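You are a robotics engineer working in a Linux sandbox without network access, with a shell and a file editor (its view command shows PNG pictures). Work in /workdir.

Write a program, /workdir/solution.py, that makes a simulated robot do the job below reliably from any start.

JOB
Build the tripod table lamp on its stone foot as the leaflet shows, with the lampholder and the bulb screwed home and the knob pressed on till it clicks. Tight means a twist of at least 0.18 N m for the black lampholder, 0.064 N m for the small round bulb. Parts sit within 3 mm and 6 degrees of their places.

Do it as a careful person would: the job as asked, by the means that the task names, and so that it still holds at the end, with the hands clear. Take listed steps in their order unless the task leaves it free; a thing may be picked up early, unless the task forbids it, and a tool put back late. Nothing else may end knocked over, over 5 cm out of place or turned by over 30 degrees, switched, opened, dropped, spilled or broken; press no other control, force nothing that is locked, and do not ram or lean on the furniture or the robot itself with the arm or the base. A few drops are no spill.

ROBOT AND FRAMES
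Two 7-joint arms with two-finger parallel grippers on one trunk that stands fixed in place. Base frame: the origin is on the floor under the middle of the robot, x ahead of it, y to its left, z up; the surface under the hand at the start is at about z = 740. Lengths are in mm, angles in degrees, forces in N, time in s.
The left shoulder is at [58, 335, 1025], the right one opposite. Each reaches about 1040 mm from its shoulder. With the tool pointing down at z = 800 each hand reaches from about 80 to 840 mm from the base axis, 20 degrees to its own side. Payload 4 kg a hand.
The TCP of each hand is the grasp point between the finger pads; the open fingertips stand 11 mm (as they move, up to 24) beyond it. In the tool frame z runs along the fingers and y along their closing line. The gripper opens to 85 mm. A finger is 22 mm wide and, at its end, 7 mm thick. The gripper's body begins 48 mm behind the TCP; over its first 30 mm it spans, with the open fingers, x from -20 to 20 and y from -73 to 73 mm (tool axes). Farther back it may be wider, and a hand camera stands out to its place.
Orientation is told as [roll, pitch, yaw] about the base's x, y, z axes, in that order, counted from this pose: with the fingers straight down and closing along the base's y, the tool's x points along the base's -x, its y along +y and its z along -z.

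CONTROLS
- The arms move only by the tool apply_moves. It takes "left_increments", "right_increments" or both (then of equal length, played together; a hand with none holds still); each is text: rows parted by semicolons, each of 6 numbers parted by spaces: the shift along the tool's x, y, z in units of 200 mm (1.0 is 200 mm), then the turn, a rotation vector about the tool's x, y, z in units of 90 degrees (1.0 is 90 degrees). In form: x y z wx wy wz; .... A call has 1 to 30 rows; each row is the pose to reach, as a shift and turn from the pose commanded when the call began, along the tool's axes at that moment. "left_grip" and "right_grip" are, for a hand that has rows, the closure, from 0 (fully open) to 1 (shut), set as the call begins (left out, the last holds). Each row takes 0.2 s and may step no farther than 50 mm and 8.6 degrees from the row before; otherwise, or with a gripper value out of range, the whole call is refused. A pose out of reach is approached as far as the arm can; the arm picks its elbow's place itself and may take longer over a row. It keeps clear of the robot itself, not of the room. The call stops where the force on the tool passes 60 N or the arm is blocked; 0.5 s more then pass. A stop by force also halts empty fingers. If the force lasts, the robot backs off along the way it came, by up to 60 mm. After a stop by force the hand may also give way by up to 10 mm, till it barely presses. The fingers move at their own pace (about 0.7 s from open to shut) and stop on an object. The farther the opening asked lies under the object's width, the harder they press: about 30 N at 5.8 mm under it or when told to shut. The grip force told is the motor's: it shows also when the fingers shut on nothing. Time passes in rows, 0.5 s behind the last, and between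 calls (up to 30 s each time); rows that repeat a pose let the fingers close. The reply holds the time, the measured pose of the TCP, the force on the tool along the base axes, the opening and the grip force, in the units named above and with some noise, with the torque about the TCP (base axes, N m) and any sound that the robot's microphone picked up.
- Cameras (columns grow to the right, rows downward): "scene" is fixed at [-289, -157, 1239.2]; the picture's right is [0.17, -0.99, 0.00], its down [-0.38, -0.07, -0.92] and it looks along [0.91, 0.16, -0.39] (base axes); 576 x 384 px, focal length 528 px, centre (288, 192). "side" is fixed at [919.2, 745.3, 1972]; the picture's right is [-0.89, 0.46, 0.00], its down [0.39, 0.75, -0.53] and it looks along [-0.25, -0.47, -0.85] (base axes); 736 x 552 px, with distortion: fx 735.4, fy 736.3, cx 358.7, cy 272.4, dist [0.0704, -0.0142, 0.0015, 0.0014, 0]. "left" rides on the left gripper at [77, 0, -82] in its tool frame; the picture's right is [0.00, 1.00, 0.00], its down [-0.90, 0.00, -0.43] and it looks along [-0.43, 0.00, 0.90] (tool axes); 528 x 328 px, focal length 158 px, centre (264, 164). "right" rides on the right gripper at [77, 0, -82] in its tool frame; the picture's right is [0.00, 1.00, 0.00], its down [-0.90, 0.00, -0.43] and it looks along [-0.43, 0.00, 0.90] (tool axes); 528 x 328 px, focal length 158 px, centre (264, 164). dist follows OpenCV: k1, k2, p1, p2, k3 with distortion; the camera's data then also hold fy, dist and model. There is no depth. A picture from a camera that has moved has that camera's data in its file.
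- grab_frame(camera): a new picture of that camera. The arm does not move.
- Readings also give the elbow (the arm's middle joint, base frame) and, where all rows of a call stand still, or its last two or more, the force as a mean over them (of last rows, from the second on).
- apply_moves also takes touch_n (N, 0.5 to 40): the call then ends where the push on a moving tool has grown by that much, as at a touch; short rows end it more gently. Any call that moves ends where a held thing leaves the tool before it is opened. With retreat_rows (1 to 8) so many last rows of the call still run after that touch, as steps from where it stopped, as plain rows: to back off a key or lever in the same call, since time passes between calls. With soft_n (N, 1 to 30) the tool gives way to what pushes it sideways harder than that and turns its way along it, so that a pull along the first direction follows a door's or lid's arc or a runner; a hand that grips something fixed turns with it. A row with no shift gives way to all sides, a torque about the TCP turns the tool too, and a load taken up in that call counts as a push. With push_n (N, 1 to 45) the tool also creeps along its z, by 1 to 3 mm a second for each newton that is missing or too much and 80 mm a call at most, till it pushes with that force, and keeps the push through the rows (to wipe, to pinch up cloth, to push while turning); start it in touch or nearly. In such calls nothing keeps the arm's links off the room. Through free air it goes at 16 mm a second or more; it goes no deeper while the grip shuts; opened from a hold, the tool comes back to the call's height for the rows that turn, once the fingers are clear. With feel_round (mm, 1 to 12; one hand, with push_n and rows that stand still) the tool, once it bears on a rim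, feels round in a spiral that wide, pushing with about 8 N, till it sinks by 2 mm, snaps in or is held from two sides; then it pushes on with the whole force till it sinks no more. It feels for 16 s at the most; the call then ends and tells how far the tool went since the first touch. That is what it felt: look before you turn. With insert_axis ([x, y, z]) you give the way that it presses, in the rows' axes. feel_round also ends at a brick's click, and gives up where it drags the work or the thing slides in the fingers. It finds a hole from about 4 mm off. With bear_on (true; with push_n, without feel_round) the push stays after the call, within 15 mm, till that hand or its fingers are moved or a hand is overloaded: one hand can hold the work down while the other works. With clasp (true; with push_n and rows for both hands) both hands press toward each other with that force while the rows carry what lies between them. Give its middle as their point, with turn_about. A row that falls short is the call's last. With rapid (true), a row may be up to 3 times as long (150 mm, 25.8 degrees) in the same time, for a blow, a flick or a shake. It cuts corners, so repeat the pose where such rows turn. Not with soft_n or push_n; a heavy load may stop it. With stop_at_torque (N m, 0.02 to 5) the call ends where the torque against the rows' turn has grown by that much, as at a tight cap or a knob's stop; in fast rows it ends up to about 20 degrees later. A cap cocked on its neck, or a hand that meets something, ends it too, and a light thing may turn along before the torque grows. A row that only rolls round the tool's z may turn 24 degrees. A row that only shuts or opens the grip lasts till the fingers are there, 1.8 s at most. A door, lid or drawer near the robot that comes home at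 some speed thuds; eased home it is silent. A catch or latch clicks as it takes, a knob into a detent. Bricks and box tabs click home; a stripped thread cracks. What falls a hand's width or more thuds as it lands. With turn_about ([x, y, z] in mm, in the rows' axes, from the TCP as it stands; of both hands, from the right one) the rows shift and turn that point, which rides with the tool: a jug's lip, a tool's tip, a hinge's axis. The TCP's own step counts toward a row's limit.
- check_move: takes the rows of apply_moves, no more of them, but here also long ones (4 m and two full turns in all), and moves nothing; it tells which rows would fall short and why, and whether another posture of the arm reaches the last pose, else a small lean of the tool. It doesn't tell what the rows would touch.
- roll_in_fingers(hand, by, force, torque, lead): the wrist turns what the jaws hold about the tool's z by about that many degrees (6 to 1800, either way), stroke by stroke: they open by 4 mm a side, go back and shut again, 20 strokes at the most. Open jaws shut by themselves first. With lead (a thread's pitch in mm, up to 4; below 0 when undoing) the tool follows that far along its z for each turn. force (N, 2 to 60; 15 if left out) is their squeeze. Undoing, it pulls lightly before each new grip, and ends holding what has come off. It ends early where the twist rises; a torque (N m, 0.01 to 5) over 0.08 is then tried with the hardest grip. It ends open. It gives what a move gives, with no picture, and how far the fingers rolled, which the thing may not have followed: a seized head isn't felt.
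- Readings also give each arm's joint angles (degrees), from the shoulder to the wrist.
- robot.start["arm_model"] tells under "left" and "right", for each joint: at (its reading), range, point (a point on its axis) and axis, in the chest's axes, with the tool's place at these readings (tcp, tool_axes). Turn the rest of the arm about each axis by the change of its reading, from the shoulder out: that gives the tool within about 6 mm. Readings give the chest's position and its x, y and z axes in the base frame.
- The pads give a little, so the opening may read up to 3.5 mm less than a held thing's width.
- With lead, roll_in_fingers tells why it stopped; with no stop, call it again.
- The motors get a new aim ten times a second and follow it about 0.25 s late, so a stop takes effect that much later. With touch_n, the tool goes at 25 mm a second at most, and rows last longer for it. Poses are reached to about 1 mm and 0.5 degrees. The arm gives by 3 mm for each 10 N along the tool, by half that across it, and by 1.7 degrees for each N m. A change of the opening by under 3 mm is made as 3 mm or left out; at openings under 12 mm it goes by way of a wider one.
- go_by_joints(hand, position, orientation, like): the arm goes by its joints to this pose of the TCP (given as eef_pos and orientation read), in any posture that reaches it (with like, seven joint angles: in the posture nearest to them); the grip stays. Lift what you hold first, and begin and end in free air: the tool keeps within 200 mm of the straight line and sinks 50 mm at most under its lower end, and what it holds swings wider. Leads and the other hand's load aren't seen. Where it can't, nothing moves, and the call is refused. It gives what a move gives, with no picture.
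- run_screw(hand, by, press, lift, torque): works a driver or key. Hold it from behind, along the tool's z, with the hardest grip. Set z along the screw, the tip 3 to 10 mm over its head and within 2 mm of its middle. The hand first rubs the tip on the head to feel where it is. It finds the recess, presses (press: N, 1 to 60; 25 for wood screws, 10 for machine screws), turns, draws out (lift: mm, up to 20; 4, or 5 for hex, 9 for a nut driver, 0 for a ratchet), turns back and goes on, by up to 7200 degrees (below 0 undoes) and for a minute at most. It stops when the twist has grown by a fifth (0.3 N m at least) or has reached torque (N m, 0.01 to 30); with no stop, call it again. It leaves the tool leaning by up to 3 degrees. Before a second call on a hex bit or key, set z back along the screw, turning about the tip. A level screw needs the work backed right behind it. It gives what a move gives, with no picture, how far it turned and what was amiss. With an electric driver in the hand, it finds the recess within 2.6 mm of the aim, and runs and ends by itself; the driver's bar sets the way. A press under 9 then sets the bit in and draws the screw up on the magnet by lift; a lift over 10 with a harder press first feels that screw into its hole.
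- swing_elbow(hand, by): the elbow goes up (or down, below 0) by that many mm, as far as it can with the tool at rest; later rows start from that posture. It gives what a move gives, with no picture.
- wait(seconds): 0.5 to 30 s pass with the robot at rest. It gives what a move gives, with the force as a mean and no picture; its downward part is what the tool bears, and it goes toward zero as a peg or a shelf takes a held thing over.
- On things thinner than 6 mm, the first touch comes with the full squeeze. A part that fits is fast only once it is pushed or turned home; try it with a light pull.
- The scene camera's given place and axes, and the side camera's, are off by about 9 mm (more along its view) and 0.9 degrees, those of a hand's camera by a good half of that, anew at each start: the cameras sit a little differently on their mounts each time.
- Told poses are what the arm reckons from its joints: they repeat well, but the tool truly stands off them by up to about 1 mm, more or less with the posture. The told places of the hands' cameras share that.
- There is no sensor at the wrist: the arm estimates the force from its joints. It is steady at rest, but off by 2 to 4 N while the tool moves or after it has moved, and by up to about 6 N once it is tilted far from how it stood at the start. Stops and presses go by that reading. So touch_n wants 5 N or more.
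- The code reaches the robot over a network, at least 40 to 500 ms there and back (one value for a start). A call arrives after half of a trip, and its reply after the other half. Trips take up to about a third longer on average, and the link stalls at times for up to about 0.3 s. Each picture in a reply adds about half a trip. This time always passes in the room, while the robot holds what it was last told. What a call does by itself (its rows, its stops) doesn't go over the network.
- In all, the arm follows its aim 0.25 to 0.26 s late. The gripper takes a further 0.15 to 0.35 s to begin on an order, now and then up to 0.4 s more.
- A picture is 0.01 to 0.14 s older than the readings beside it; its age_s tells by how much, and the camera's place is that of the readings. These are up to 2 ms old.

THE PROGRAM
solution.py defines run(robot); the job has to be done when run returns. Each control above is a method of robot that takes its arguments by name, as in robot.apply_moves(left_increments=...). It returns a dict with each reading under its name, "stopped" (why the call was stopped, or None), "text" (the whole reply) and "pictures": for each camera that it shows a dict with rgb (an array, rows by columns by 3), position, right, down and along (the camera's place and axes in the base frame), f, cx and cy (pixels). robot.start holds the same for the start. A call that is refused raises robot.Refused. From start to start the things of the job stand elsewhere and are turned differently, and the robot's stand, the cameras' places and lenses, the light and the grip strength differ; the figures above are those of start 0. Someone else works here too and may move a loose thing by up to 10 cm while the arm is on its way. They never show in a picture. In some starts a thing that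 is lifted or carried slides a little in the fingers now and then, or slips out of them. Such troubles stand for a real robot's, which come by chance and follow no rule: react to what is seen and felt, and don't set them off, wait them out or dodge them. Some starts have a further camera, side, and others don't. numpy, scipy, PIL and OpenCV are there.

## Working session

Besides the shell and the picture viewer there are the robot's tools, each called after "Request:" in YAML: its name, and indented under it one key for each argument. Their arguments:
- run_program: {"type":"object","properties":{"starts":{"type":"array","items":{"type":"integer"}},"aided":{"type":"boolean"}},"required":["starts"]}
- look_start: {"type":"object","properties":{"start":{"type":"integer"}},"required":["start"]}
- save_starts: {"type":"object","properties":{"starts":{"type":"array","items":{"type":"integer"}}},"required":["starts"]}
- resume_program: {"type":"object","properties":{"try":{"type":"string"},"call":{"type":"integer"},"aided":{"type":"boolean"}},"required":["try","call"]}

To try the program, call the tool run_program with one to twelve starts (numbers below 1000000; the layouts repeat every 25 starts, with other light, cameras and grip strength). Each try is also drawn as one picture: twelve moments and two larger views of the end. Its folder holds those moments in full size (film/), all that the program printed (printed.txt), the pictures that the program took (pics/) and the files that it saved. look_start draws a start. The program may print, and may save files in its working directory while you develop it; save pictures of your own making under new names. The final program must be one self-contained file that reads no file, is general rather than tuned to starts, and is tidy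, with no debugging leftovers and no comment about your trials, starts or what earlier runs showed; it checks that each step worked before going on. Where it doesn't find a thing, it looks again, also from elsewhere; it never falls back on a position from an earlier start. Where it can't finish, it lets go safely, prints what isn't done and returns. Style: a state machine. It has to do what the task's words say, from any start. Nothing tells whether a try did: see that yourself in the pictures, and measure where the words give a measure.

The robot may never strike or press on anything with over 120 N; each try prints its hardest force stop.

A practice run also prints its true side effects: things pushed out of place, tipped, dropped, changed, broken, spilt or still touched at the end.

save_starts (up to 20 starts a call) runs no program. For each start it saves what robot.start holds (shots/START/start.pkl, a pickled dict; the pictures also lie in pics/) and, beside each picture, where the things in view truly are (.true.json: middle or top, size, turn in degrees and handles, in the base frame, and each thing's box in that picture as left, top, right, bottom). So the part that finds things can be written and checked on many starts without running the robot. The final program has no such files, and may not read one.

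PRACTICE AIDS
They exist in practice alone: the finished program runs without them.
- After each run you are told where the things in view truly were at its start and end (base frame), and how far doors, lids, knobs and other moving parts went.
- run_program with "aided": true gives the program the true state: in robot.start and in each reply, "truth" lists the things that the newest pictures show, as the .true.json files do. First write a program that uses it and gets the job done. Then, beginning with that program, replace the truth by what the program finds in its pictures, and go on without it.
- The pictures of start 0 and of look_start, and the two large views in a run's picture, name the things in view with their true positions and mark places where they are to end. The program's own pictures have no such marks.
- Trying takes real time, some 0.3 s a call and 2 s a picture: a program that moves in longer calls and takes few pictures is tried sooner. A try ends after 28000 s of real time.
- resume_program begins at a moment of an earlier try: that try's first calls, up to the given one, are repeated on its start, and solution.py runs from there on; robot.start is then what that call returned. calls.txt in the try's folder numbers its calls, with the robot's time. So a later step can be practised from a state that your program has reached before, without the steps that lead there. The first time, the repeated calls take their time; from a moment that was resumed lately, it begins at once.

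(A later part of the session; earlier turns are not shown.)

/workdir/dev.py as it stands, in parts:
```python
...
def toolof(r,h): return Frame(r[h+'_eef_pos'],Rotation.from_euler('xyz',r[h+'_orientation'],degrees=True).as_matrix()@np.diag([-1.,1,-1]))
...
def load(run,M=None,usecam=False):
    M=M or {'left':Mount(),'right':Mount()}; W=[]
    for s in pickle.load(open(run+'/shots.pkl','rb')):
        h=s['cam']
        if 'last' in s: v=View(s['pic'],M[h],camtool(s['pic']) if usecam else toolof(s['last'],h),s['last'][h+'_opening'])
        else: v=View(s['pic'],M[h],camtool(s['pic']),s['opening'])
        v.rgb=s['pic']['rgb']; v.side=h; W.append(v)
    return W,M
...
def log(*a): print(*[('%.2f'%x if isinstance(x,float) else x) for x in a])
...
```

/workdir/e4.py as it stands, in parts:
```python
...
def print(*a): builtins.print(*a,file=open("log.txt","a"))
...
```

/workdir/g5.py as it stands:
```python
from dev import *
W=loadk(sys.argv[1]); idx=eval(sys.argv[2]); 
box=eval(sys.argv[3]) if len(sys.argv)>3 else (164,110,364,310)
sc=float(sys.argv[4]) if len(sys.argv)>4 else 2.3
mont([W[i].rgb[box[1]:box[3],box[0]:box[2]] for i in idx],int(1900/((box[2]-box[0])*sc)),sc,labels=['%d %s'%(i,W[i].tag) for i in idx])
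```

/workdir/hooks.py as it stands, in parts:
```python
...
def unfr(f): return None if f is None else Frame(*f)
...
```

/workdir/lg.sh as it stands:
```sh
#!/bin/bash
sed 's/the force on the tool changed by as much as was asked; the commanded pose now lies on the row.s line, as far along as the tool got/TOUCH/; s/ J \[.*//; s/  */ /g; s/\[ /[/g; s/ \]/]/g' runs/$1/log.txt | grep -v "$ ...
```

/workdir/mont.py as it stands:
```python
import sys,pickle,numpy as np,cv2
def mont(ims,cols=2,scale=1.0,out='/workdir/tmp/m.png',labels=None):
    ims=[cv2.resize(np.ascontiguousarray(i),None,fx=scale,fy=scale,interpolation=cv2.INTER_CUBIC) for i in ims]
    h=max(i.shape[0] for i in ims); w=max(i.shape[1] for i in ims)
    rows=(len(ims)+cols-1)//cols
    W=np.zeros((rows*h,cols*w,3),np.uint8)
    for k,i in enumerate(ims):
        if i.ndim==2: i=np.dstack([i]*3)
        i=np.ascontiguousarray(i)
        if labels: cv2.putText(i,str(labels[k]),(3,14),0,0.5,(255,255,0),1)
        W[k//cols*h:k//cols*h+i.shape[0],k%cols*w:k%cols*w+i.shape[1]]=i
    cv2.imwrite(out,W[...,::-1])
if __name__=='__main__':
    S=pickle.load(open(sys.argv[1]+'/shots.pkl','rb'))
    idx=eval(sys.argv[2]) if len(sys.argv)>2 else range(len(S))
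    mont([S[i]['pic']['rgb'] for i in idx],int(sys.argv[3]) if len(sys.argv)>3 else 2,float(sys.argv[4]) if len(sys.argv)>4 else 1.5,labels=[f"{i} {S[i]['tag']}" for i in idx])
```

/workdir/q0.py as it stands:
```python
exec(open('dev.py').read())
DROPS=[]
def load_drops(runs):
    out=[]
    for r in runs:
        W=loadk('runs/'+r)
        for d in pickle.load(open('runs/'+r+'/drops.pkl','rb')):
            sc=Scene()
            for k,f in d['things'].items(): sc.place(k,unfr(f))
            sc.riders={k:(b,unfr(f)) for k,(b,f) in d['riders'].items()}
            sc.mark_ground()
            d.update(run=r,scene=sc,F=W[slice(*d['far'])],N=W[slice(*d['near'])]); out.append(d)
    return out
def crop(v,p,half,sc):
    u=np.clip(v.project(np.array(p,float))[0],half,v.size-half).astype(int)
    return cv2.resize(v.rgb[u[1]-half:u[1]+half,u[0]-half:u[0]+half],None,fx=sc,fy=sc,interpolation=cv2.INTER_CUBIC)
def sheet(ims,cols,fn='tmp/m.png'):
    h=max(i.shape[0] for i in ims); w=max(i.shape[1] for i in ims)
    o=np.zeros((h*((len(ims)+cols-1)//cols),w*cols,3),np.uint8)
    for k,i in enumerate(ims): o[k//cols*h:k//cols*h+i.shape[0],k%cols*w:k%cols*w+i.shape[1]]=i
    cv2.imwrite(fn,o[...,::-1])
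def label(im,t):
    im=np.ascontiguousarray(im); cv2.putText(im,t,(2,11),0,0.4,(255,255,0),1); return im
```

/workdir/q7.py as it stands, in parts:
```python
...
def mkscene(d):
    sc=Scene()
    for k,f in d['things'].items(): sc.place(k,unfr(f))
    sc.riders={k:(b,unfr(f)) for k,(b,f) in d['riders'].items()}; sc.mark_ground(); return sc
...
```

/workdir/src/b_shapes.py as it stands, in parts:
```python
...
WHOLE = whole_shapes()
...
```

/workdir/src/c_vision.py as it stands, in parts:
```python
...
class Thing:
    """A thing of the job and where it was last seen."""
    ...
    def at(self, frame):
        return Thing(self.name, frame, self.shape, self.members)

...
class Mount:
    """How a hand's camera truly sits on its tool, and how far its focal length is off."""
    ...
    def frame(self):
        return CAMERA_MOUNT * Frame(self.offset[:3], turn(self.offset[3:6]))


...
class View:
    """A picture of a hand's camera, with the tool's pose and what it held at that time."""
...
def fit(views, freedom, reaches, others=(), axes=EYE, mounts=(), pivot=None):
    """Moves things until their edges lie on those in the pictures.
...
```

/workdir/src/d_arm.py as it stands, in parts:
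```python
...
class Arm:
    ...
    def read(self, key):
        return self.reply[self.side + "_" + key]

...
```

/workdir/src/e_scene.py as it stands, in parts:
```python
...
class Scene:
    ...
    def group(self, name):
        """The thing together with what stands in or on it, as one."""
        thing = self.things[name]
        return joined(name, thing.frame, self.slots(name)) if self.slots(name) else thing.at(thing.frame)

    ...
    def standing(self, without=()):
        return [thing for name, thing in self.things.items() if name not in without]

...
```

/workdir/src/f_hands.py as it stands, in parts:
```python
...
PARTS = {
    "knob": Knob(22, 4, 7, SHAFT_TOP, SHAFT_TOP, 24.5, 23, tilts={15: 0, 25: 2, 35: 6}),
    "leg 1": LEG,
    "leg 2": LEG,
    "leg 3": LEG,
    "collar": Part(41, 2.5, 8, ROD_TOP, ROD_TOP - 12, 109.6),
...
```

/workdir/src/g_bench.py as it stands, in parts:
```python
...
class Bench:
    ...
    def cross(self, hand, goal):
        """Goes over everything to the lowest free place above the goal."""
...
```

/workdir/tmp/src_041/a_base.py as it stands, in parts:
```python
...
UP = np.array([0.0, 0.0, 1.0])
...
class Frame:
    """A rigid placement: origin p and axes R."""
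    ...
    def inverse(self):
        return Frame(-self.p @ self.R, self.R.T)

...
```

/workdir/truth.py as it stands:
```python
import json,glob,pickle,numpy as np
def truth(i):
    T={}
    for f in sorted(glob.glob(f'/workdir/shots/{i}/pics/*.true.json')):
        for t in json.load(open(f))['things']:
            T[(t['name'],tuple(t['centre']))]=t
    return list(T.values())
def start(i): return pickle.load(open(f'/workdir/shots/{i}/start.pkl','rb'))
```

```bash
cd /workdir && python3 sm.py 041 2>&1 | cut -c1-400; for r in runs/041_*; do echo "== $r"; grep "TROUBLE" $r/log.txt | cut -c1-150; done
```

```text
## 041_start250  | knob:r15(-12) 24 | leg1:l25i <<#29 the leg 1 has slid in the fingers>> 8 | leg2:r25i(-12) <<#37 the leg 2 has slid in the fingers>> 6 | leg3:l-15(-16) 20 20 21 20 7 | coll:r25 110 | bead:l25(-12) 126 | slee:l15(-13) 142 | cup:l25 158 | hold:r0 165 | cove:l25 160 | bulb:r0 185 | tube:l25 170 160 | shad:r25i 169 161 <<#108 END []>>
## 041_start251  | knob:r15(-12) 24 | leg1:r25i 7 | leg2:r25i(-12) 7 | leg3:r25i(-13) 21 22 8 | coll:r35 <<#41 the collar is not where it was>> | coll:l35(-14) | coll:l35 110 | bead:l25(-13) 126 | slee:r15(-15) 142 | cup:r15 158 | hold:r0 165 | cove:r25 160 | bulb:r0 185 | tube:r25 170 160 | shad:r25i 161 <<#121 END []>>
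## 041_start253 Traceback (most recent call last):
  File "/workdir/sm.py", line 14, in <module>
    v=re.search(r'turn (\S+) under \[(.*?)\] margin (\S+)',t); u=[float(x) for x in v.group(2).split()]
                                                                                    ^^^^^^^
AttributeError: 'NoneType' object has no attribute 'group'
== runs/041_start250
[584|29] TROUBLE the leg 1 has slid in the fingers
[659|37] TROUBLE the leg 2 has slid in the fingers
== runs/041_start251
[593|41] TROUBLE the collar is not where it was
== runs/041_start253
[527|53] TROUBLE the bead does not go in
== runs/041_start254
[564|45] TROUBLE the leg 3 has slid in the fingers
== runs/041_start257
[295|32] TROUBLE the leg 1 does not go in
[397|42] TROUBLE the holder is not where it was
[584|65] TROUBLE the leg 1 does not go in
== runs/041_start259
[284|27] TROUBLE the leg 2 has slid in the fingers
[458|44] TROUBLE the leg 3 has slid in the fingers
[507|48] TROUBLE the leg 3 has slid in the fingers
[632|61] TROUBLE the collar has slipped out of the fingers
[731|72] TROUBLE the collar has slipped out of the fingers
== runs/041_start260
== runs/041_start264
[113|10] TROUBLE the foot is not where it was
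== runs/041_start265
[472|41] TROUBLE the leg 3 has slid in the fingers
== runs/041_start267
== runs/041_start271
== runs/041_start274
[295|21] TROUBLE the rack is not where it was
[457|43] TROUBLE the leg 3 has slid in the fingers
[570|54] TROUBLE the leg 3 has slid in the fingers
[613|58] TROUBLE the leg 3 has slid in the fingers
[1165|112] TROUBLE the cup is not where it was
```

```bash
cd /workdir && sed -i "s/v=re.search(r'turn (\\\\S+) under/v=re.search(r'turn \\\\[.*?(\\\\S+)\\\\s*\\\\] under/" sm.py && grep -n "re.search(r'turn" sm.py && python3 sm.py 041 2>&1 | cut -c1-900
```

```text
14:            v=re.search(r'turn \[.*?(\S+)\s*\] under \[(.*?)\] margin (\S+)',t); u=[float(x) for x in v.group(2).split()]
## 041_start250  | knob:r15(-12) 24 | leg1:l25i <<#29 the leg 1 has slid in the fingers>> 8 | leg2:r25i(-12) <<#37 the leg 2 has slid in the fingers>> 6 | leg3:l-15(-16) 20 20 21 20 7 | coll:r25 110 | bead:l25(-12) 126 | slee:l15(-13) 142 | cup:l25 158 | hold:r0 165 | cove:l25 160 | bulb:r0 185 | tube:l25 170 160 | shad:r25i 169 161 <<#108 END []>>
## 041_start251  | knob:r15(-12) 24 | leg1:r25i 7 | leg2:r25i(-12) 7 | leg3:r25i(-13) 21 22 8 | coll:r35 <<#41 the collar is not where it was>> | coll:l35(-14) | coll:l35 110 | bead:l25(-13) 126 | slee:r15(-15) 142 | cup:r15 158 | hold:r0 165 | cove:r25 160 | bulb:r0 185 | tube:r25 170 160 | shad:r25i 161 <<#121 END []>>
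## 041_start253  | knob:l15(-20) 24 | leg1:l-25 7 | leg2:l-25 8 | leg3:l-15 7 | coll:r35(-12) | coll:r35 110 | bead:r35(-22) S(0.9,z-5.7,-5.08°,m6) 121 <<#53 the bead does not go in>> S(0.5,z2.7,4.33°,m4) 122 | slee:r35(-20) 142 | cup:l15 158 | hold:l0 166 | cove:l15 160 | bulb:l0 185 | tube:l25 160 | shad:l25 161 <<#99 END []>>
## 041_start254  | knob:r15 24 | leg1:l-25(-12) 7 | leg2:l-35(-16) 27 S(3.4,z-5.2,-0.47°,m6) 8 | leg3:r25i(-19) <<#45 the leg 3 has slid in the fingers>> 7 | coll:l25 110 | bead:l25(-13) 124 | slee:l25(-12) 142 | cup:r25 158 | hold:r0 166 | cove:l25 160 | bulb:r0 185 | tube:r25 160 | shad:r25 S(0.5,z-2.3,0.93°,m6) 161 <<#105 END []>>
## 041_start257  | knob:l15(-15) 33 33 33 24 | leg1:l-15(-14) 21 21 21 20 21 21 27 S(4.4,z-5.6,-2.1°,m25) 21 <<#32 the leg 1 does not go in>> <<#42 the holder is not where it was>> 20 20 20 20 20 20 20 20 20 20 20 20 S(2.0,z0.9,0.9°,m3) 21 21 21 20 21 21 <<#65 the leg 1 does not go in>> <<#67 retrieve leg 1 to None [666.18 546.02 745.52] lean 67 pick None put 55.52 width 10 worth -35.56>> | leg1:l-35 <<#72 retrieve leg 1 to rack [20.45 -42. 7.8] lean 0 pick 32.00 put -35.00 width 10 worth -6.81>> 23 24 23 10 | leg1:l-15 20 20 20 20 20 20 20 19 20 20 20 6 | leg2:l-15(-14) 21 8 | leg3:l-15 21 22 8 | coll:l25 110 | bead:l15(-16) 125 | slee:l15(-17) 170 142 C0.56/27 | cup:r35(-12) 158 | hold:l0 165 | cove:l15 194 194 160 | bulb:l0 192 192 S(1.9,z1.0,-1.45°,m4) 185 | tube:l25 170 170 170 160 | shad:l25i 169 161 <<#180 END []>>
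## 041_start259  | knob:r15(-15) 24 | leg1:r25i 8 | leg2:r25i(-13) 24 <<#27 the leg 2 has slid in the fingers>> 8 | leg3:r7i(-21) <<#44 the leg 3 has slid in the fingers>> <<#48 the leg 3 has slid in the fingers>> 9 C0.00/0 | coll:r25 <<#61 the collar has slipped out of the fingers>> | coll:r25 <<#72 the collar has slipped out of the fingers>> | coll:r25 110 | bead:l25(-12) 125 | slee:l25(-14) 141 C0.46/21 | cup:l25 157 | hold:r0 166 | cove:l25 159 | bulb:r0 184 | tube:r25 170 160 | shad:r25i S(0.1,z-6.0,0.°,m13) 161 <<#141 END []>>
## 041_start260  | knob:l15(-15) 24 | leg1:l-15 8 | leg2:l-25 8 | leg3:l0i(-17) 7 C0.24/4 | coll:l25 110 | bead:r25(-24) | bead:r25(-21) 171 170 171 170 170 170 170 126 | slee:r25(-19) 142 | cup:l25 158 | hold:l0 166 | cove:l15 160 | bulb:l0 185 | tube:l15 160 | shad:l25i 161 <<#110 END []>>
## 041_start264  <<#10 the foot is not where it was>> | knob:l15(-14) 24 | leg1:l-7(-17) S(3.9,z-4.9,-2.35°,m14) 20 7 | leg2:l-15(-14) 7 | leg3:l-15 27 S(2.8,z-5.4,-2.08°,m9) 8 | coll:r35(-16) | coll:r35(-13) S(1.7,z-1.2,0.37°,m19) 111 | bead:r35(-25) 170 S(0.5,z-0.4,4.07°,m4) 148 170 131 | slee:l15(-19) 142 C0.57/24 | cup:l15 158 | hold:l0 166 | cove:l15 160 | bulb:l0 185 | tube:l25 160 | shad:l25 161 <<#112 END []>>
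## 041_start265  | knob:r15(-14) 24 | leg1:r25i 7 | leg2:l-25(-12) | leg2:l-25 7 | leg3:r25i(-18) <<#41 the leg 3 has slid in the fingers>> 20 19 20 21 6 | coll:r35 110 | bead:l25(-12) 126 | slee:l15(-13) 142 | cup:l25 158 | hold:r0 166 | cove:r25 194 194 160 | bulb:r0 185 | tube:r25 160 | shad:r25 161 <<#106 END []>>
## 041_start267  | knob:r15 24 | leg1:l25i(-13) | leg1:l25i 7 | leg2:l-25(-12) 8 | leg3:r35i(-17) 8 | coll:l25 112 | bead:r15(-13) 125 | slee:r15(-12) 142 | cup:l45(-12) 157 | hold:r0 165 | cove:l25 176 161 | bulb:r0 185 | tube:r25 S(1.5,z-3.4,2.17°,m8) 160 | shad:r25i S(1.0,z-0.1,0.72°,m14) 162 <<#100 END []>>
## 041_start271  | knob:r15(-18) | knob:r15(-15) 24 | leg1:l-15 7 | leg2:l-25 7 | leg3:l-15(-13) 20 22 21 7 | coll:r35 109 | bead:r25(-16) 170 125 | slee:l15(-15) 142 | cup:l15 158 | hold:l0 166 | cove:l15 160 | bulb:l0 185 | tube:l25 160 | shad:l25 161 <<#99 END []>>
## 041_start274  | knob:r15(-12) 24 | leg1:r25i(-12) <<#21 the rack is not where it was>> | leg1:r25i(-12) 7 | leg2:r25i(-12) 20 22 7 | leg3:r25i(-13) <<#43 the leg 3 has slid in the fingers>> <<#54 the leg 3 has slid in the fingers>> <<#58 the leg 3 has slid in the fingers>> <<#60 retrieve leg 3 to None [484.13 -370.36 742.53] lean 25 pick None put -0.20 width 10 worth -54.74>> | leg3:r75i(-36) <<#65 retrieve leg 3 to None [454.93 -31.05 745.52] lean 67 pick 8.00 put 8.00 width 10 worth -36.24>> | leg3:l45i(-12) <<#73 retrieve leg 3 to rack [20.45 -42. 7.8] lean 0 pick -22.00 put 45.00 width 10 worth -12.55>> 21 7 | leg3:r-7 21 21 7 | coll:r25 110 | bead:r15(-14) 126 C0.59/39 | slee:r25(-14) 142 | cup:r25 <<#112 the cup is not where it was>> | cup:r25 157 | hold:r0 166 | cove:r25 176 160 | bulb:r0 185 C0.53/32 | tube:l35 170 160 | shad:r25 161 <<#155 END []>>
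```

```bash
cd /workdir && ./lg.sh 041_start257 "offset\|track leg\|confirm" 170 | awk '/===== leg 1/{f=1} /===== leg 2/{f=0} f' | head -90
```

```text
[208|19] ===== leg 1 left -15.00 0.00 -14.39
[218|21] grasp leg 1 op 9.90 off [-0.32 0.18 0.08] [0.13 -0.13 0.13]
[245|24] try leg 1 level 21.1 off [-0.54 0.23] F [1.4 0.5 0.7]
[252|25] try leg 1 level 21.0 off [-0.74 -0.17] F [1.4 1.8 1.7]
[258|26] try leg 1 level 21.1 off [0.76 0.33] F [0.6 -0.1 0.3]
[265|27] try leg 1 level 20.2 off [-0.24 -1.37] F [2.1 0.9 -0.1]
[273|28] try leg 1 level 21.1 off [-1.14 1.33] F [1.4 0.2 0.4]
[280|29] try leg 1 level 20.7 off [0.56 -1.07] F [1.4 1.7 0.4]
[286|30] try leg 1 level 27.1 off [0.16 0.93] F [1.3 0.1 1.]
[293|31] try leg 1 level 21.4 off [-0.19 0.09] F [1.3 0.9 0.2]
[295|32] TROUBLE the leg 1 does not go in
[358|39] settle foot [-1.54 -2.22 0.] -176.85 0.91 629
[358|39] settle shade [-0.25 -0.54 0.] -0.85 0.95 434
[358|39] settle board [-0.35 -0.68 0.] -119.32 0.92 1455
[358|39] settle rack [-0.62 -0.7 0.] -105.04 0.94 420
[358|39] settle tube [-0.98 -1.56 0.] 0.00 0.96 508
[358|39] settle cup [-0.23 -0.76 0.] -0.00 0.93 359
[358|39] settle collar [-0.84 -2.53 0.] -0.00 0.99 245
[358|39] mount right [2.57 -0.73 2.6 -0.34 0.02 0.19 -0.48]
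[384|40] inspect 0.93 [1.39 -0.4] -1.82
[397|42] neighbour holder 0.15 42
[397|42] TROUBLE the holder is not where it was
[430|45] glimpse holder 2.17 [286.67 148.67 775.] 0.00
[459|47] try leg 1 level 20.5 off [-0.11 -0.33] F [1.4 0.8 0.4]
[466|48] try leg 1 level 20.4 off [-0.51 -0.13] F [0.7 0.4 1.4]
[473|49] try leg 1 level 20.4 off [0.5 -0.14] F [0.6 1.1 1.6]
[480|50] try leg 1 level 20.4 off [-0.41 -0.93] F [1.7 1.7 0.5]
[487|51] try leg 1 level 20.4 off [-1.1 0.86] F [1.6 1.2 0.5]
[495|52] try leg 1 level 20.2 off [1.19 -0.83] F [0.4 2.2 0.2]
[502|53] try leg 1 level 20.5 off [0.69 1.17] F [1.5 1.5 1.3]
[510|54] try leg 1 level 20.2 off [-1.91 -0.13] F [-0.2 1.8 -0.1]
[518|55] try leg 1 level 20.3 off [1.89 -0.13] F [1.2 1.5 0.5]
[525|56] try leg 1 level 19.6 off [-1.31 -1.53] F [0.8 1.5 0.]
[533|57] try leg 1 level 20.3 off [-1.5 0.86] F [1. 0.2 0.9]
[539|58] try leg 1 level 20.3 off [1.19 -1.13] F [1.7 0.4 0.1]
[546|59] try leg 1 level 21.1 off [0.19 -0.03] F [2.2 1.8 0.1]
[552|60] try leg 1 level 21.1 off [-1.11 -0.43] F [0.9 1. 0.2]
[560|61] try leg 1 level 21.2 off [1.29 0.17] F [1.4 1.5 1.3]
[567|62] try leg 1 level 20.1 off [-0.4 -1.71] F [1.7 1.2 0.2]
[573|63] try leg 1 level 21.1 off [-0.51 0.07] F [1.4 0.1 0.1]
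[580|64] try leg 1 level 20.6 off [0.2 -1.11] F [0.8 1. 0.1]
[584|65] TROUBLE the leg 1 does not go in
[600|66] inspect 0.94 [-0.24 0.46] -0.37
[602|67] retrieve leg 1 to None [666.18 546.02 745.52] lean 67 pick None put 55.52 width 10 worth -35.56
[684|72] examine leg 1 1.78 [635.65 599.91 748.92] lean 67.0 axis [-0.46 0.8 0.39]
[685|72] ends [184.17 132.91]
[685|72] ===== leg 1 left -35.00 0.00 -6.81
[685|72] retrieve leg 1 to rack [20.45 -42. 7.8] lean 0 pick 32.00 put -35.00 width 10 worth -6.81
[706|74] grasp leg 1 op 9.90 off [0.07 -0.24 -0.46] [-0.18 -0.2 -0.03]
[734|77] try leg 1 level 22.7 off [0.83 0.79] F [0.9 0.5 1.]
[740|78] try leg 1 level 23.9 off [-0.5 -0.11] F [1.5 -0.4 0.8]
[746|79] try leg 1 level 23.2 off [0.74 1.18] F [1.7 -0.2 1.3]
[756|80] try leg 1 level 9.7 off [0.47 -0.14] F [2.5 0.5 0.1]
[793|85] settle rack [1.6 -1.01 0.] -104.80 0.78 538
[804|85] examine leg 1 2.23 [231.22 524.81 802.72] lean 2.9 axis [-0.01 -0.05 1.]
[804|85] ends [142.46 89.]
[804|85] seated leg 1 rack [1.09 0.36 -1.04] 0.01
[804|85] ===== leg 1 left -15.00 0.00 -2.51
[822|87] grasp leg 1 op 9.90 off [-0.04 -1.62 -0.13] [-4.59 0.08 0.85]
[849|90] try leg 1 level 20.4 off [-0.22 -0.47] F [2.1 1.4 1.3]
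[856|91] try leg 1 level 20.1 off [-0.43 -0.49] F [2.2 1.1 -0.7]
[863|92] try leg 1 level 20.2 off [1.23 0.46] F [0.9 -0.3 1.1]
[870|93] try leg 1 level 20.3 off [-0.07 -0.14] F [1.1 0.3 0.8]
[876|94] try leg 1 level 20.2 off [-0.07 0.66] F [1.5 0.6 0.9]
[883|95] try leg 1 level 19.6 off [0.63 -1.14] F [1.1 1.2 0.7]
[890|96] try leg 1 level 20.1 off [0.83 0.76] F [1.2 0. -0.1]
[898|97] try leg 1 level 19.1 off [-0.89 -1.68] F [2.1 0.2 1.5]
[906|98] try leg 1 level 20.3 off [-1.67 0.56] F [1.2 1.6 -0.1]
[915|99] try leg 1 level 20.2 off [1.73 -0.24] F [1.9 1.3 0.7]
[922|100] try leg 1 level 20.2 off [1.33 0.96] F [1.4 0.2 0.6]
[934|101] try leg 1 level 6.2 off [-0.67 -2.04] F [0.8 -0.8 0.2]
[938|102] check leg 1 [-0.04 0.44 0.06] [0.23 0.36 0.43] 1.00 29
```

```bash
cd /workdir && ./lg.sh 041_start257 "offset\|track leg\|try leg" 170 | awk '/===== leg 2/{f=1} !f' | grep "confirm foot\|=====\|settle foot\|mount\|TROUBLE\|check\|find foot" | head -60; python3 g5.py runs/041_start257 "[21,22,23,45,46,87,88,100]" "(184,90,344,250)" 2.9
```

```text
[24|5] find foot [439.02 389.13 740.] -56.84 [1.87 0.51 0.4]
[115|9] settle foot [1.43 -2.35 0.] -56.83 0.85 488
[116|9] mount left [-6.84 -0.86 7.5 0.29 0.53 -0.11 -1.64]
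[118|10] confirm foot [0.31 -0.55 0.] -0.17 0.97 92
[134|10] ===== knob left 15.00 0.00 -15.93
[162|14] confirm foot [-1.13 0.83 0.] 0.04 0.98 113
[172|15] confirm foot [0.3 -0.52 0.] 0.09 0.96 96
[207|19] confirm foot [0.01 0.66 0.] -0.13 0.97 128
[207|19] check knob [-0.52 -0.68 -0.04] [0.41 0.9 -0.] 1.00 16
[208|19] ===== leg 1 left -15.00 0.00 -14.39
[229|23] confirm foot [1.97 0.92 0.] 0.11 0.98 131
[238|24] confirm foot [-0.56 -0.18 0.] 0.23 0.84 91
[295|32] TROUBLE the leg 1 does not go in
[358|39] settle foot [-1.54 -2.22 0.] -176.85 0.91 629
[358|39] mount right [2.57 -0.73 2.6 -0.34 0.02 0.19 -0.48]
[397|42] confirm foot [1.52 3.28 0.] 0.14 0.98 131
[397|42] TROUBLE the holder is not where it was
[442|46] confirm foot [-0.01 -0.32 0.] -0.24 0.98 125
[452|47] confirm foot [-0.38 -0.28 0.] 0.37 0.76 83
[584|65] TROUBLE the leg 1 does not go in
[685|72] ===== leg 1 left -35.00 0.00 -6.81
[804|85] ===== leg 1 left -15.00 0.00 -2.51
[831|89] confirm foot [0.77 0.06 0.] -0.27 0.96 131
[842|90] confirm foot [-0.24 -0.2 0.] 0.17 0.76 90
[938|102] confirm foot [0.01 -0.96 0.] -0.12 0.88 128
[938|102] check leg 1 [-0.04 0.44 0.06] [0.23 0.36 0.43] 1.00 29
```

View /workdir/tmp/m.png

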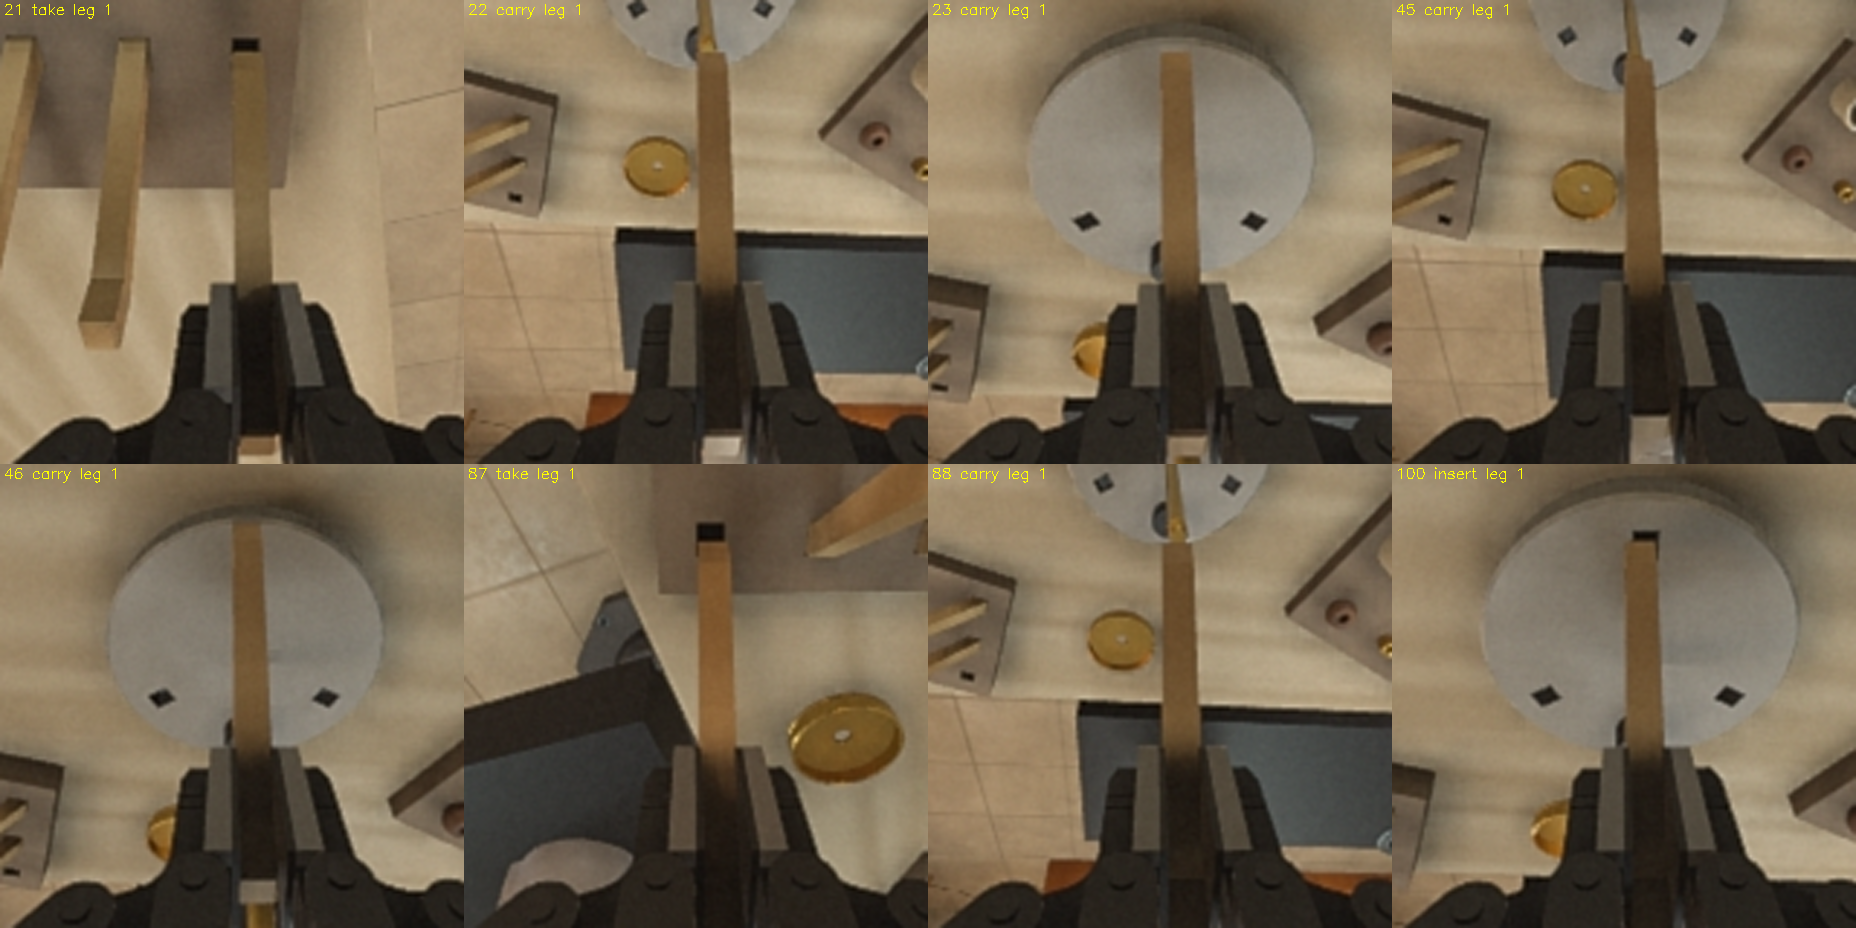

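```bash
cd /workdir && cat > q26.py <<'E'
from dev import *
import re
from multiprocessing import Pool
kind=sys.argv[1]; lim=float(sys.argv[2])
def job(r):
    out=[]
    S=pickle.load(open(r+'/shots.pkl','rb'))
    tries=[]
    for l in open(r+'/log.txt'):
        m=re.match(r'\[\d+\|(\d+)\] try (%s[ \d]*) level (\S+) off \[(.*?)\]'%kind,l)
        if '=====' in l or 'TROUBLE' in l: tries=[]
        if not m: continue
        n,level,off=int(m.group(1)),float(m.group(3)),np.array([float(x) for x in m.group(4).split()]+[0])
        tries.append((n,off))
        if level<lim:
            res=[]
            for i in (tries[0][0]-2,tries[0][0]-1,n-1):
                s=S[i]
                if not s.get('load'): res.append(np.nan); continue
                h=s['cam']; mt=Mount(); mt.offset=s['mount']; mt.known=True
                tool=toolof(s['last'],h); hold=Frame(*s['load'][1:])
                ld=Thing(s['load'][0],tool*hold,WHOLE[kind]); v=View(s['pic'],mt,tool,s['last'][h+'_opening'],ld)
                t=ld.at(ld.frame); fit([v],{t:(0,2,0,1.5*(kind=='leg'),0,0)},(3,2,1.5,1.5),(),tool.R,pivot=hold.inverse().p)
                res.append((t.frame.p-ld.frame.p)@tool.R[:,1])
            out.append((r[-12:],m.group(2),h,len(tries),off@tool.R[:,1],res,[o@tool.R[:,1] for _,o in tries[:-1]]))
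    return out
R=sorted(sum([glob.glob('runs/%s*'%a) for a in sys.argv[3:]],[]))
with Pool(2) as P: O=sum(P.map(job,R),[])
for o in O: print(o[0],o[1],o[2][0],'tries %2d'%o[3],'in at y %5.2f'%o[4],'seen',np.array(o[5]),'missed',np.array(o[6][:6]))
a=np.array([(o[4],o[5][1]) for o in O if o[3]>1]); a=a[~np.isnan(a).any(1)]
print(len(a),np.corrcoef(a.T)[0,1],np.polyfit(a[:,1],a[:,0],1))
E
python3 q26.py leg 12 037 040 041
```

```text
037_start212 leg 1 l tries  1 in at y  0.33 seen [0.85 1.07 1.07] missed []
037_start212 leg 2 l tries  1 in at y -0.24 seen [-0.27 -0.07 -0.07] missed []
037_start212 leg 2 l tries  5 in at y -1.00 seen [-0.28  0.08  0.06] missed [-0.17 -0.43 -0.55  0.31]
037_start212 leg 3 r tries  1 in at y  0.40 seen [-0.37 -0.04 -0.04] missed []
037_start215 leg 1 l tries  1 in at y  0.50 seen [-0.05 -0.18 -0.18] missed []
037_start219 leg 1 l tries  1 in at y -0.12 seen [0.61 0.4  0.4 ] missed []
037_start219 leg 2 l tries  2 in at y  0.22 seen [0.31 0.25 0.31] missed [0.3]
037_start219 leg 3 l tries  2 in at y -1.26 seen [-1.29 -0.14 -0.08] missed [-0.52]
037_start219 leg 3 l tries  1 in at y -0.10 seen [-0.38 -0.18 -0.18] missed []
037_start223 leg 1 r tries  3 in at y -0.45 seen [-1.77  0.97  1.05] missed [-0.13 -0.18]
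037_start223 leg 1 r tries  3 in at y  0.36 seen [-0.75 -0.08  0.07] missed [-0.07 -0.04]
037_start223 leg 2 l tries  1 in at y -0.05 seen [-0.19 -0.03 -0.03] missed []
037_start223 leg 3 r tries  1 in at y -0.53 seen [-0.36 -0.16 -0.16] missed []
040_start227 leg 1 r tries  1 in at y -0.26 seen [0.03 0.22 0.22] missed []
040_start227 leg 2 l tries  1 in at y  0.54 seen [0.16 0.25 0.25] missed []
040_start227 leg 3 r tries  7 in at y -0.54 seen [ 0.03  0.14 -0.23] missed [-0.67  0.09 -0.1   1.11 -0.65  1.71]
040_start230 leg 1 l tries  1 in at y -0.03 seen [0.06 0.07 0.07] missed []
040_start230 leg 2 r tries  1 in at y  0.81 seen [ 0.24 -0.1  -0.1 ] missed []
040_start230 leg 3 l tries  2 in at y  0.02 seen [0.22 0.07 0.02] missed [0.94]
040_start231 leg 1 l tries  1 in at y -0.53 seen [0.38 0.36 0.36] missed []
040_start231 leg 2 l tries  1 in at y  0.39 seen [0.25 0.18 0.18] missed []
040_start231 leg 3 l tries  1 in at y  0.14 seen [0.49 0.2  0.2 ] missed []
040_start233 leg 1 r tries  2 in at y  0.24 seen [ 0.91  0.29 -0.61] missed [-0.04]
040_start233 leg 2 r tries  5 in at y -0.42 seen [-0.49 -0.51 -1.13] missed [ 0.16 -0.21 -0.18  0.53]
040_start233 leg 3 l tries  1 in at y  0.36 seen [0.27 0.37 0.37] missed []
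040_start236 leg 1 l tries  1 in at y  0.39 seen [-0.03  0.01  0.01] missed []
040_start236 leg 2 l tries  1 in at y  0.01 seen [0.09 0.09 0.09] missed []
040_start236 leg 3 l tries  1 in at y  0.38 seen [0.23 0.66 0.66] missed []
040_start238 leg 1 l tries  1 in at y -0.26 seen [0.26 0.22 0.22] missed []
040_start238 leg 2 r tries  1 in at y  0.48 seen [0.25 0.43 0.43] missed []
040_start238 leg 3 l tries  5 in at y  0.04 seen [0.08 0.11 0.04] missed [ 0.08 -0.25 -0.22 -0.11]
040_start241 leg 1 l tries  1 in at y -0.29 seen [-0.12 -0.17 -0.17] missed []
040_start241 leg 2 l tries  5 in at y -0.54 seen [-0.19 -0.07 -0.08] missed [ 0.19 -0.11 -0.8   1.02]
040_start241 leg 3 l tries  2 in at y  0.03 seen [-0.43 -0.21 -0.21] missed [0.45]
040_start243 leg 1 l tries  1 in at y -0.27 seen [0.09 0.04 0.04] missed []
040_start243 leg 2 l tries  1 in at y -0.24 seen [ 0.09 -0.13 -0.13] missed []
040_start243 leg 3 l tries  1 in at y  0.06 seen [0.5  0.25 0.25] missed []
040_start245 leg 1 l tries  3 in at y  0.51 seen [-0.02  0.08  0.77] missed [-0.01  1.69]
040_start245 leg 2 l tries  1 in at y -0.08 seen [1.25 0.91 0.91] missed []
040_start245 leg 3 l tries  3 in at y -0.56 seen [-0.21 -0.09  0.06] missed [ 0.14 -0.25]
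040_start247 leg 1 l tries  1 in at y  0.24 seen [-0.09 -0.18 -0.18] missed []
040_start247 leg 2 l tries  3 in at y  0.41 seen [-0.32 -0.23 -0.31] missed [-0.16 -0.42]
040_start247 leg 3 r tries  3 in at y -0.49 seen [-0.18 -0.34 -0.41] missed [-0.26 -0.16]
041_start250 leg 1 l tries  1 in at y  0.19 seen [-0.1  -0.02 -0.02] missed []
041_start250 leg 2 r tries  1 in at y  0.13 seen [-0.65 -0.4  -0.4 ] missed []
041_start250 leg 3 l tries  5 in at y -0.78 seen [-0.05  0.02  0.12] missed [-0.18 -0.15  0.36 -0.06]
041_start251 leg 1 r tries  1 in at y  0.37 seen [-0.09  0.05  0.05] missed []
041_start251 leg 2 r tries  1 in at y  0.28 seen [-0.22 -0.04 -0.04] missed []
041_start251 leg 3 r tries  3 in at y -0.34 seen [0.01 0.06 0.11] missed [-0.6  -0.11]
041_start253 leg 1 l tries  1 in at y  0.09 seen [-0.2  -0.16 -0.16] missed []
041_start253 leg 2 l tries  1 in at y -0.02 seen [0.03 0.02 0.02] missed []
041_start253 leg 3 l tries  1 in at y  0.04 seen [-0.    0.01  0.01] missed []
041_start254 leg 1 l tries  1 in at y -0.72 seen [0.18 0.16 0.16] missed []
041_start254 leg 2 l tries  2 in at y  0.50 seen [ 0.32  0.36 -0.53] missed [0.53]
041_start254 leg 3 r tries  1 in at y  0.31 seen [-0. -0. -0.] missed []
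041_start257 leg 1 l tries  4 in at y  0.49 seen [-0.25 -0.26 -0.27] missed [ 0.6  -0.45  0.41]
041_start257 leg 1 l tries 12 in at y  2.00 seen [-0.31 -0.45 -0.77] missed [ 0.46  0.46 -0.39  0.14 -0.66  1.18]
041_start257 leg 2 l tries  2 in at y  0.46 seen [-0.12 -0.23 -0.03] missed [0.41]
041_start257 leg 3 l tries  3 in at y -0.03 seen [ 0.07 -0.17 -0.34] missed [ 0.34 -0.52]
041_start259 leg 1 r tries  1 in at y  0.37 seen [-0.04 -0.2  -0.2 ] missed []
041_start259 leg 2 r tries  1 in at y -0.20 seen [0.06 0.08 0.08] missed []
041_start259 leg 3 r tries  1 in at y -0.11 seen [-0.08  0.23  0.23] missed []
041_start260 leg 1 l tries  1 in at y  0.01 seen [0.04 0.18 0.18] missed []
041_start260 leg 2 l tries  1 in at y  0.05 seen [-0.07  0.01  0.01] missed []
041_start260 leg 3 l tries  1 in at y  0.18 seen [ 0.36 -2.11 -2.11] missed []
041_start264 leg 1 l tries  2 in at y  0.73 seen [0.59 0.16 0.3 ] missed [0.05]
041_start264 leg 2 l tries  1 in at y  0.02 seen [0.07 0.1  0.1 ] missed []
041_start264 leg 3 l tries  2 in at y -0.13 seen [ 0.16  0.45 -0.44] missed [0.41]
041_start265 leg 1 r tries  1 in at y  0.16 seen [0.21 0.17 0.17] missed []
041_start265 leg 2 l tries  1 in at y  0.30 seen [-0.22 -0.16 -0.16] missed []
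041_start265 leg 3 r tries  5 in at y -0.53 seen [-0.83 -0.04  0.13] missed [ 0.53 -0.37  0.47  0.53]
041_start267 leg 1 l tries  1 in at y  0.35 seen [0.13 0.26 0.26] missed []
041_start267 leg 2 l tries  1 in at y -0.05 seen [0.03 0.13 0.13] missed []
041_start267 leg 3 r tries  1 in at y -0.04 seen [-0.03 -0.38 -0.38] missed []
041_start271 leg 1 l tries  1 in at y -0.13 seen [0.12 0.13 0.13] missed []
041_start271 leg 2 l tries  1 in at y  0.03 seen [0.43 0.35 0.35] missed []
041_start271 leg 3 l tries  4 in at y  0.07 seen [0.35 0.63 0.58] missed [-0.14 -0.45 -0.05]
041_start274 leg 1 r tries  1 in at y  0.00 seen [-0.09 -0.2  -0.2 ] missed []
041_start274 leg 2 r tries  3 in at y  0.27 seen [ 0.06  0.07 -0.02] missed [ 0.38 -0.12]
041_start274 leg 3 l tries  2 in at y -0.08 seen [0.84 0.1  0.17] missed [-0.03]
041_start274 leg 3 r tries  3 in at y  0.47 seen [0.55 0.04 0.06] missed [ 0.06 -0.25]
30 -0.13065035418121776 [-0.27 -0.  ]
```

```bash
cd /workdir && sed -n 1,30p q7.py | cut -c1-220; cat > q27.py <<'E'
exec(open('q7.py').read().split("SPEC=")[0])
import re,glob
kind=sys.argv[1]
def job(r):
    out=[]
    S=pickle.load(open(r+'/shots.pkl','rb'))
    calls={}
    for l in open(r+'/trace.txt'):
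        m=re.match(r'(\d+) grab_frame #(\d+)',l)
        if m: calls[int(m.group(1))]=int(m.group(2))
    T=[]
    for l in open(r+'/log.txt'):
        m=re.match(r'\[\d+\|(\d+)\] try (%s[ \d]*) level (\S+) off \[(.*?)\]'%kind,l)
        if m: T.append((int(m.group(1)),float(m.group(3)),np.array([float(x) for x in m.group(4).split()]+[0])))
    for ck in sorted(glob.glob(r+'/ck_*_insert_%s*.pkl'%kind)):
        d=pickle.load(open(ck,'rb'))
        if d['plan'][6]!='foot': continue
        first=calls[max(c for c in calls if c<=d['n'])]
        last=first
        while last+1<len(S) and S[last+1]['tag'].startswith('insert'): last+=1
        tr=[t for t in T if first<t[0]<=last+1]
        part=PARTS[d['plain']['to_do'][0]]
        if not tr: continue
        ok=tr[-1][1]<part.rest+4
        sc=mkscene(d); path=unfr(d['plan'][7][0]); old=(sc['foot'].frame*path).p
        def view(i):
            s=S[i]; h=s['cam']; mt=Mount(); mt.offset=s['mount']; mt.known=True
            tool=toolof(s['last'],h)
            return View(s['pic'],mt,tool,s['last'][h+'_opening'],Thing(s['load'][0],tool*Frame(*s['load'][1:])))
        res=[]
        V=[view(i) for i in range(first,min(last,first+3)+1)]
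        y=V[0].tool.R[:,1]; x=np.cross(y,UP)
        for W in [V[:1]]+[[v] for v in V[1:]]:
            g=sc.group('foot'); fit(W,{g:(2,2,0,0,0,2)},(3,2,1.5),sc.standing())
            dl=(g.frame*path).p-old; res.append((round(dl@x,1),round(dl@y,1)))
        out.append((r[-12:],ck[-8:-4],len(tr),ok,np.array([tr[-1][2]@x,tr[-1][2]@y]),res))
    return out
R=sorted(sum([glob.glob('runs/%s*'%a) for a in sys.argv[2:]],[]))
with Pool(2) as P: O=sum(P.map(job,R),[])
for o in O:
    if o[2]>1: print(o[0],o[1],'tries %2d'%o[2],'in' if o[3] else 'NOT',o[4],[tuple(map(float,x)) for x in o[5]])
a=np.array([o[5][0] for o in O if o[2]==1]); print('first-try',len(a),a.mean(0),a.std(0))
for k in (0,1):
  a=np.array([np.r_[o[4],o[5][k]] for o in O if o[2]>1 and o[3]]); print(k,len(a),np.corrcoef(a[:,0],a[:,2])[0,1],np.corrcoef(a[:,1],a[:,3])[0,1],a.mean(0))
E
python3 q27.py leg 037 040 041
```

```text
exec(open('q0.py').read())
from multiprocessing import Pool
cv2.setNumThreads(1)
def mkview(s):
    h=s['cam']; m=Mount(); m.offset=s['mount']; m.known=s['known']
    v=View(s['pic'],m,toolof(s['last'],h),s['last'][h+'_opening']); v.rgb=s['pic']['rgb']; v.side=h; v.tag=s['tag']; return v
def mkscene(d):
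    sc=Scene()
    for k,f in d['things'].items(): sc.place(k,unfr(f))
    sc.riders={k:(b,unfr(f)) for k,(b,f) in d['riders'].items()}; sc.mark_ground(); return sc
def cases(spec):
    out=[]
    for r in spec:
        fn='tmp/cases/'+r+'.pkl'
        if not os.path.exists(fn):
            S=pickle.load(open('runs/'+r+'/shots.pkl','rb')); o=[]
            if os.path.exists('runs/'+r+'/drops.pkl'):
                for d in pickle.load(open('runs/'+r+'/drops.pkl','rb')):
                    if d['near'][1]>d['near'][0]: d.update(guess=d['p']+np.array([6,-5,0]),S=S[slice(*d['near'])],run=r); o.append(d)
            elif os.path.exists('runs/'+r+'/looks.pkl'):
                seen=[]
                for d in pickle.load(open('runs/'+r+'/looks.pkl','rb')):
                    if not d['true'] or d['shots'][1]>len(S): continue
                    d.update(p=np.array(d['true']['centre']),guess=unfr(d['frame']).out(WHOLE[d['name'].split()[0]].middle),S=S[slice(*d['shots'])],run=r)
                    if norm((d['guess']-d['p'])[:2])<30 and sum(norm(d['p']-q)<2 for q in seen)<2 and not ('leg' in d['name'] and d['true']['tilt']<5 and unfr(d['frame']).lean>30): o.append(d); seen.append(d['p'])
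            pickle.dump(o,open(fn,'wb'))
        out+=pickle.load(open(fn,'rb'))
    return out
def one(i):
    d=C[i]; t0=time.time(); kind=d['name'].split()[0]; sh=WHOLE[kind]; sc=mkscene(d); N=[mkview(s) for s in d['S']]
037_start212 leg2 tries  5 in [ 0.3 -1. ] [(0.0, 0.2), (0.2, -0.0), (0.4, -0.1), (0.2, -0.0)]
037_start219 leg2 tries  2 in [1.05 0.22] [(0.2, -0.1), (0.8, 0.0)]
037_start223 leg1 tries  3 in [-1.01  0.36] [(0.0, -0.2), (1.0, -0.1), (0.9, 0.3)]
040_start227 leg3 tries  7 in [-0.44 -0.54] [(-0.0, 0.6), (-0.4, -1.5), (-0.2, -2.0), (-0.1, 0.1)]
040_start230 leg3 tries  2 in [1.18 0.02] [(0.0, -0.7), (0.1, -0.6)]
040_start233 leg1 tries  2 in [0.6  0.24] [(0.3, 0.3), (0.4, 0.2)]
040_start233 leg2 tries  5 in [ 0.16 -0.42] [(0.3, 0.7), (0.5, 0.3), (0.4, 0.3), (0.2, 0.3)]
040_start238 leg3 tries  5 in [-0.71  0.03] [(0.9, -0.4), (0.5, -0.5), (0.7, -0.4), (0.5, -0.6)]
040_start241 leg2 tries  5 in [ 1.06 -0.55] [(0.6, 0.5), (0.7, 0.3), (0.7, 0.1), (0.8, 0.2)]
040_start241 leg3 tries  2 in [0.53 0.03] [(0.1, -0.2), (0.3, -0.3)]
040_start245 leg1 tries  3 in [-0.56  0.51] [(0.1, -0.2), (0.1, 0.4), (0.0, 0.3)]
040_start245 leg3 tries  3 in [-0.91 -0.56] [(-0.5, -0.0), (0.4, -1.0), (0.7, -0.3)]
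040_start247 leg2 tries  3 in [-0.    0.41] [(0.3, -0.5), (0.4, -0.3), (0.2, -0.4)]
040_start247 leg3 tries  3 in [-0.56 -0.49] [(0.2, 0.6), (0.3, 0.2), (0.4, 0.2)]
041_start250 leg3 tries  5 in [ 0.75 -0.78] [(-0.1, -0.1), (0.5, 0.1), (0.6, -0.1), (0.4, 0.4)]
041_start251 leg3 tries  3 in [-0.54 -0.34] [(0.2, 0.4), (-0.2, -0.0), (-0.0, 0.2)]
041_start254 leg2 tries  2 in [1.11 0.51] [(0.5, -0.7), (0.4, -0.2)]
041_start257 leg1 tries  8 NOT [ 0.18 -0.1 ] [(0.6, 1.0), (0.7, 1.2), (0.8, 1.4), (0.8, 1.2)]
041_start257 leg1 tries 18 NOT [-0.14  1.12] [(0.4, 1.6), (0.8, 1.3), (0.8, 1.7), (0.4, 1.9)]
041_start257 leg1 tries 12 in [0.78 2.  ] [(0.6, 1.3), (0.6, 1.6), (0.9, 1.5), (0.9, 1.1)]
041_start257 leg2 tries  2 in [1.15 0.46] [(0.7, -0.9), (0.8, -0.4)]
041_start257 leg3 tries  3 in [-1.27 -0.03] [(-1.0, 0.3), (-0.3, -0.4), (0.1, -0.6)]
041_start264 leg1 tries  2 in [0.62 0.73] [(0.2, -0.1), (0.3, -0.1)]
041_start264 leg3 tries  2 in [ 0.08 -0.13] [(0.1, 0.3), (0.6, -0.2)]
041_start265 leg3 tries  5 in [ 0.39 -0.52] [(0.5, -0.9), (-0.1, 0.7), (0.1, 0.9), (-0.1, 0.4)]
041_start271 leg3 tries  4 in [0.18 0.07] [(-0.2, -1.1), (0.2, -0.3), (0.2, -0.3), (0.2, -0.6)]
041_start274 leg2 tries  3 in [-0.76  0.27] [(0.2, -0.2), (-0.0, 0.3), (-0.2, -0.2)]
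041_start274 leg3 tries  3 in [-1.12  0.47] [(0.2, 0.2), (0.2, -0.0), (0.5, 0.1)]
first-try 51 [ 0.22 -0.08] [0.22 0.41]
0 26 0.43676493396426214 0.04208339920595597 [ 0.08  0.04  0.17 -0.03]
1 26 0.3736269812851899 0.4184517564410252 [ 0.08  0.04  0.32 -0.07]
```

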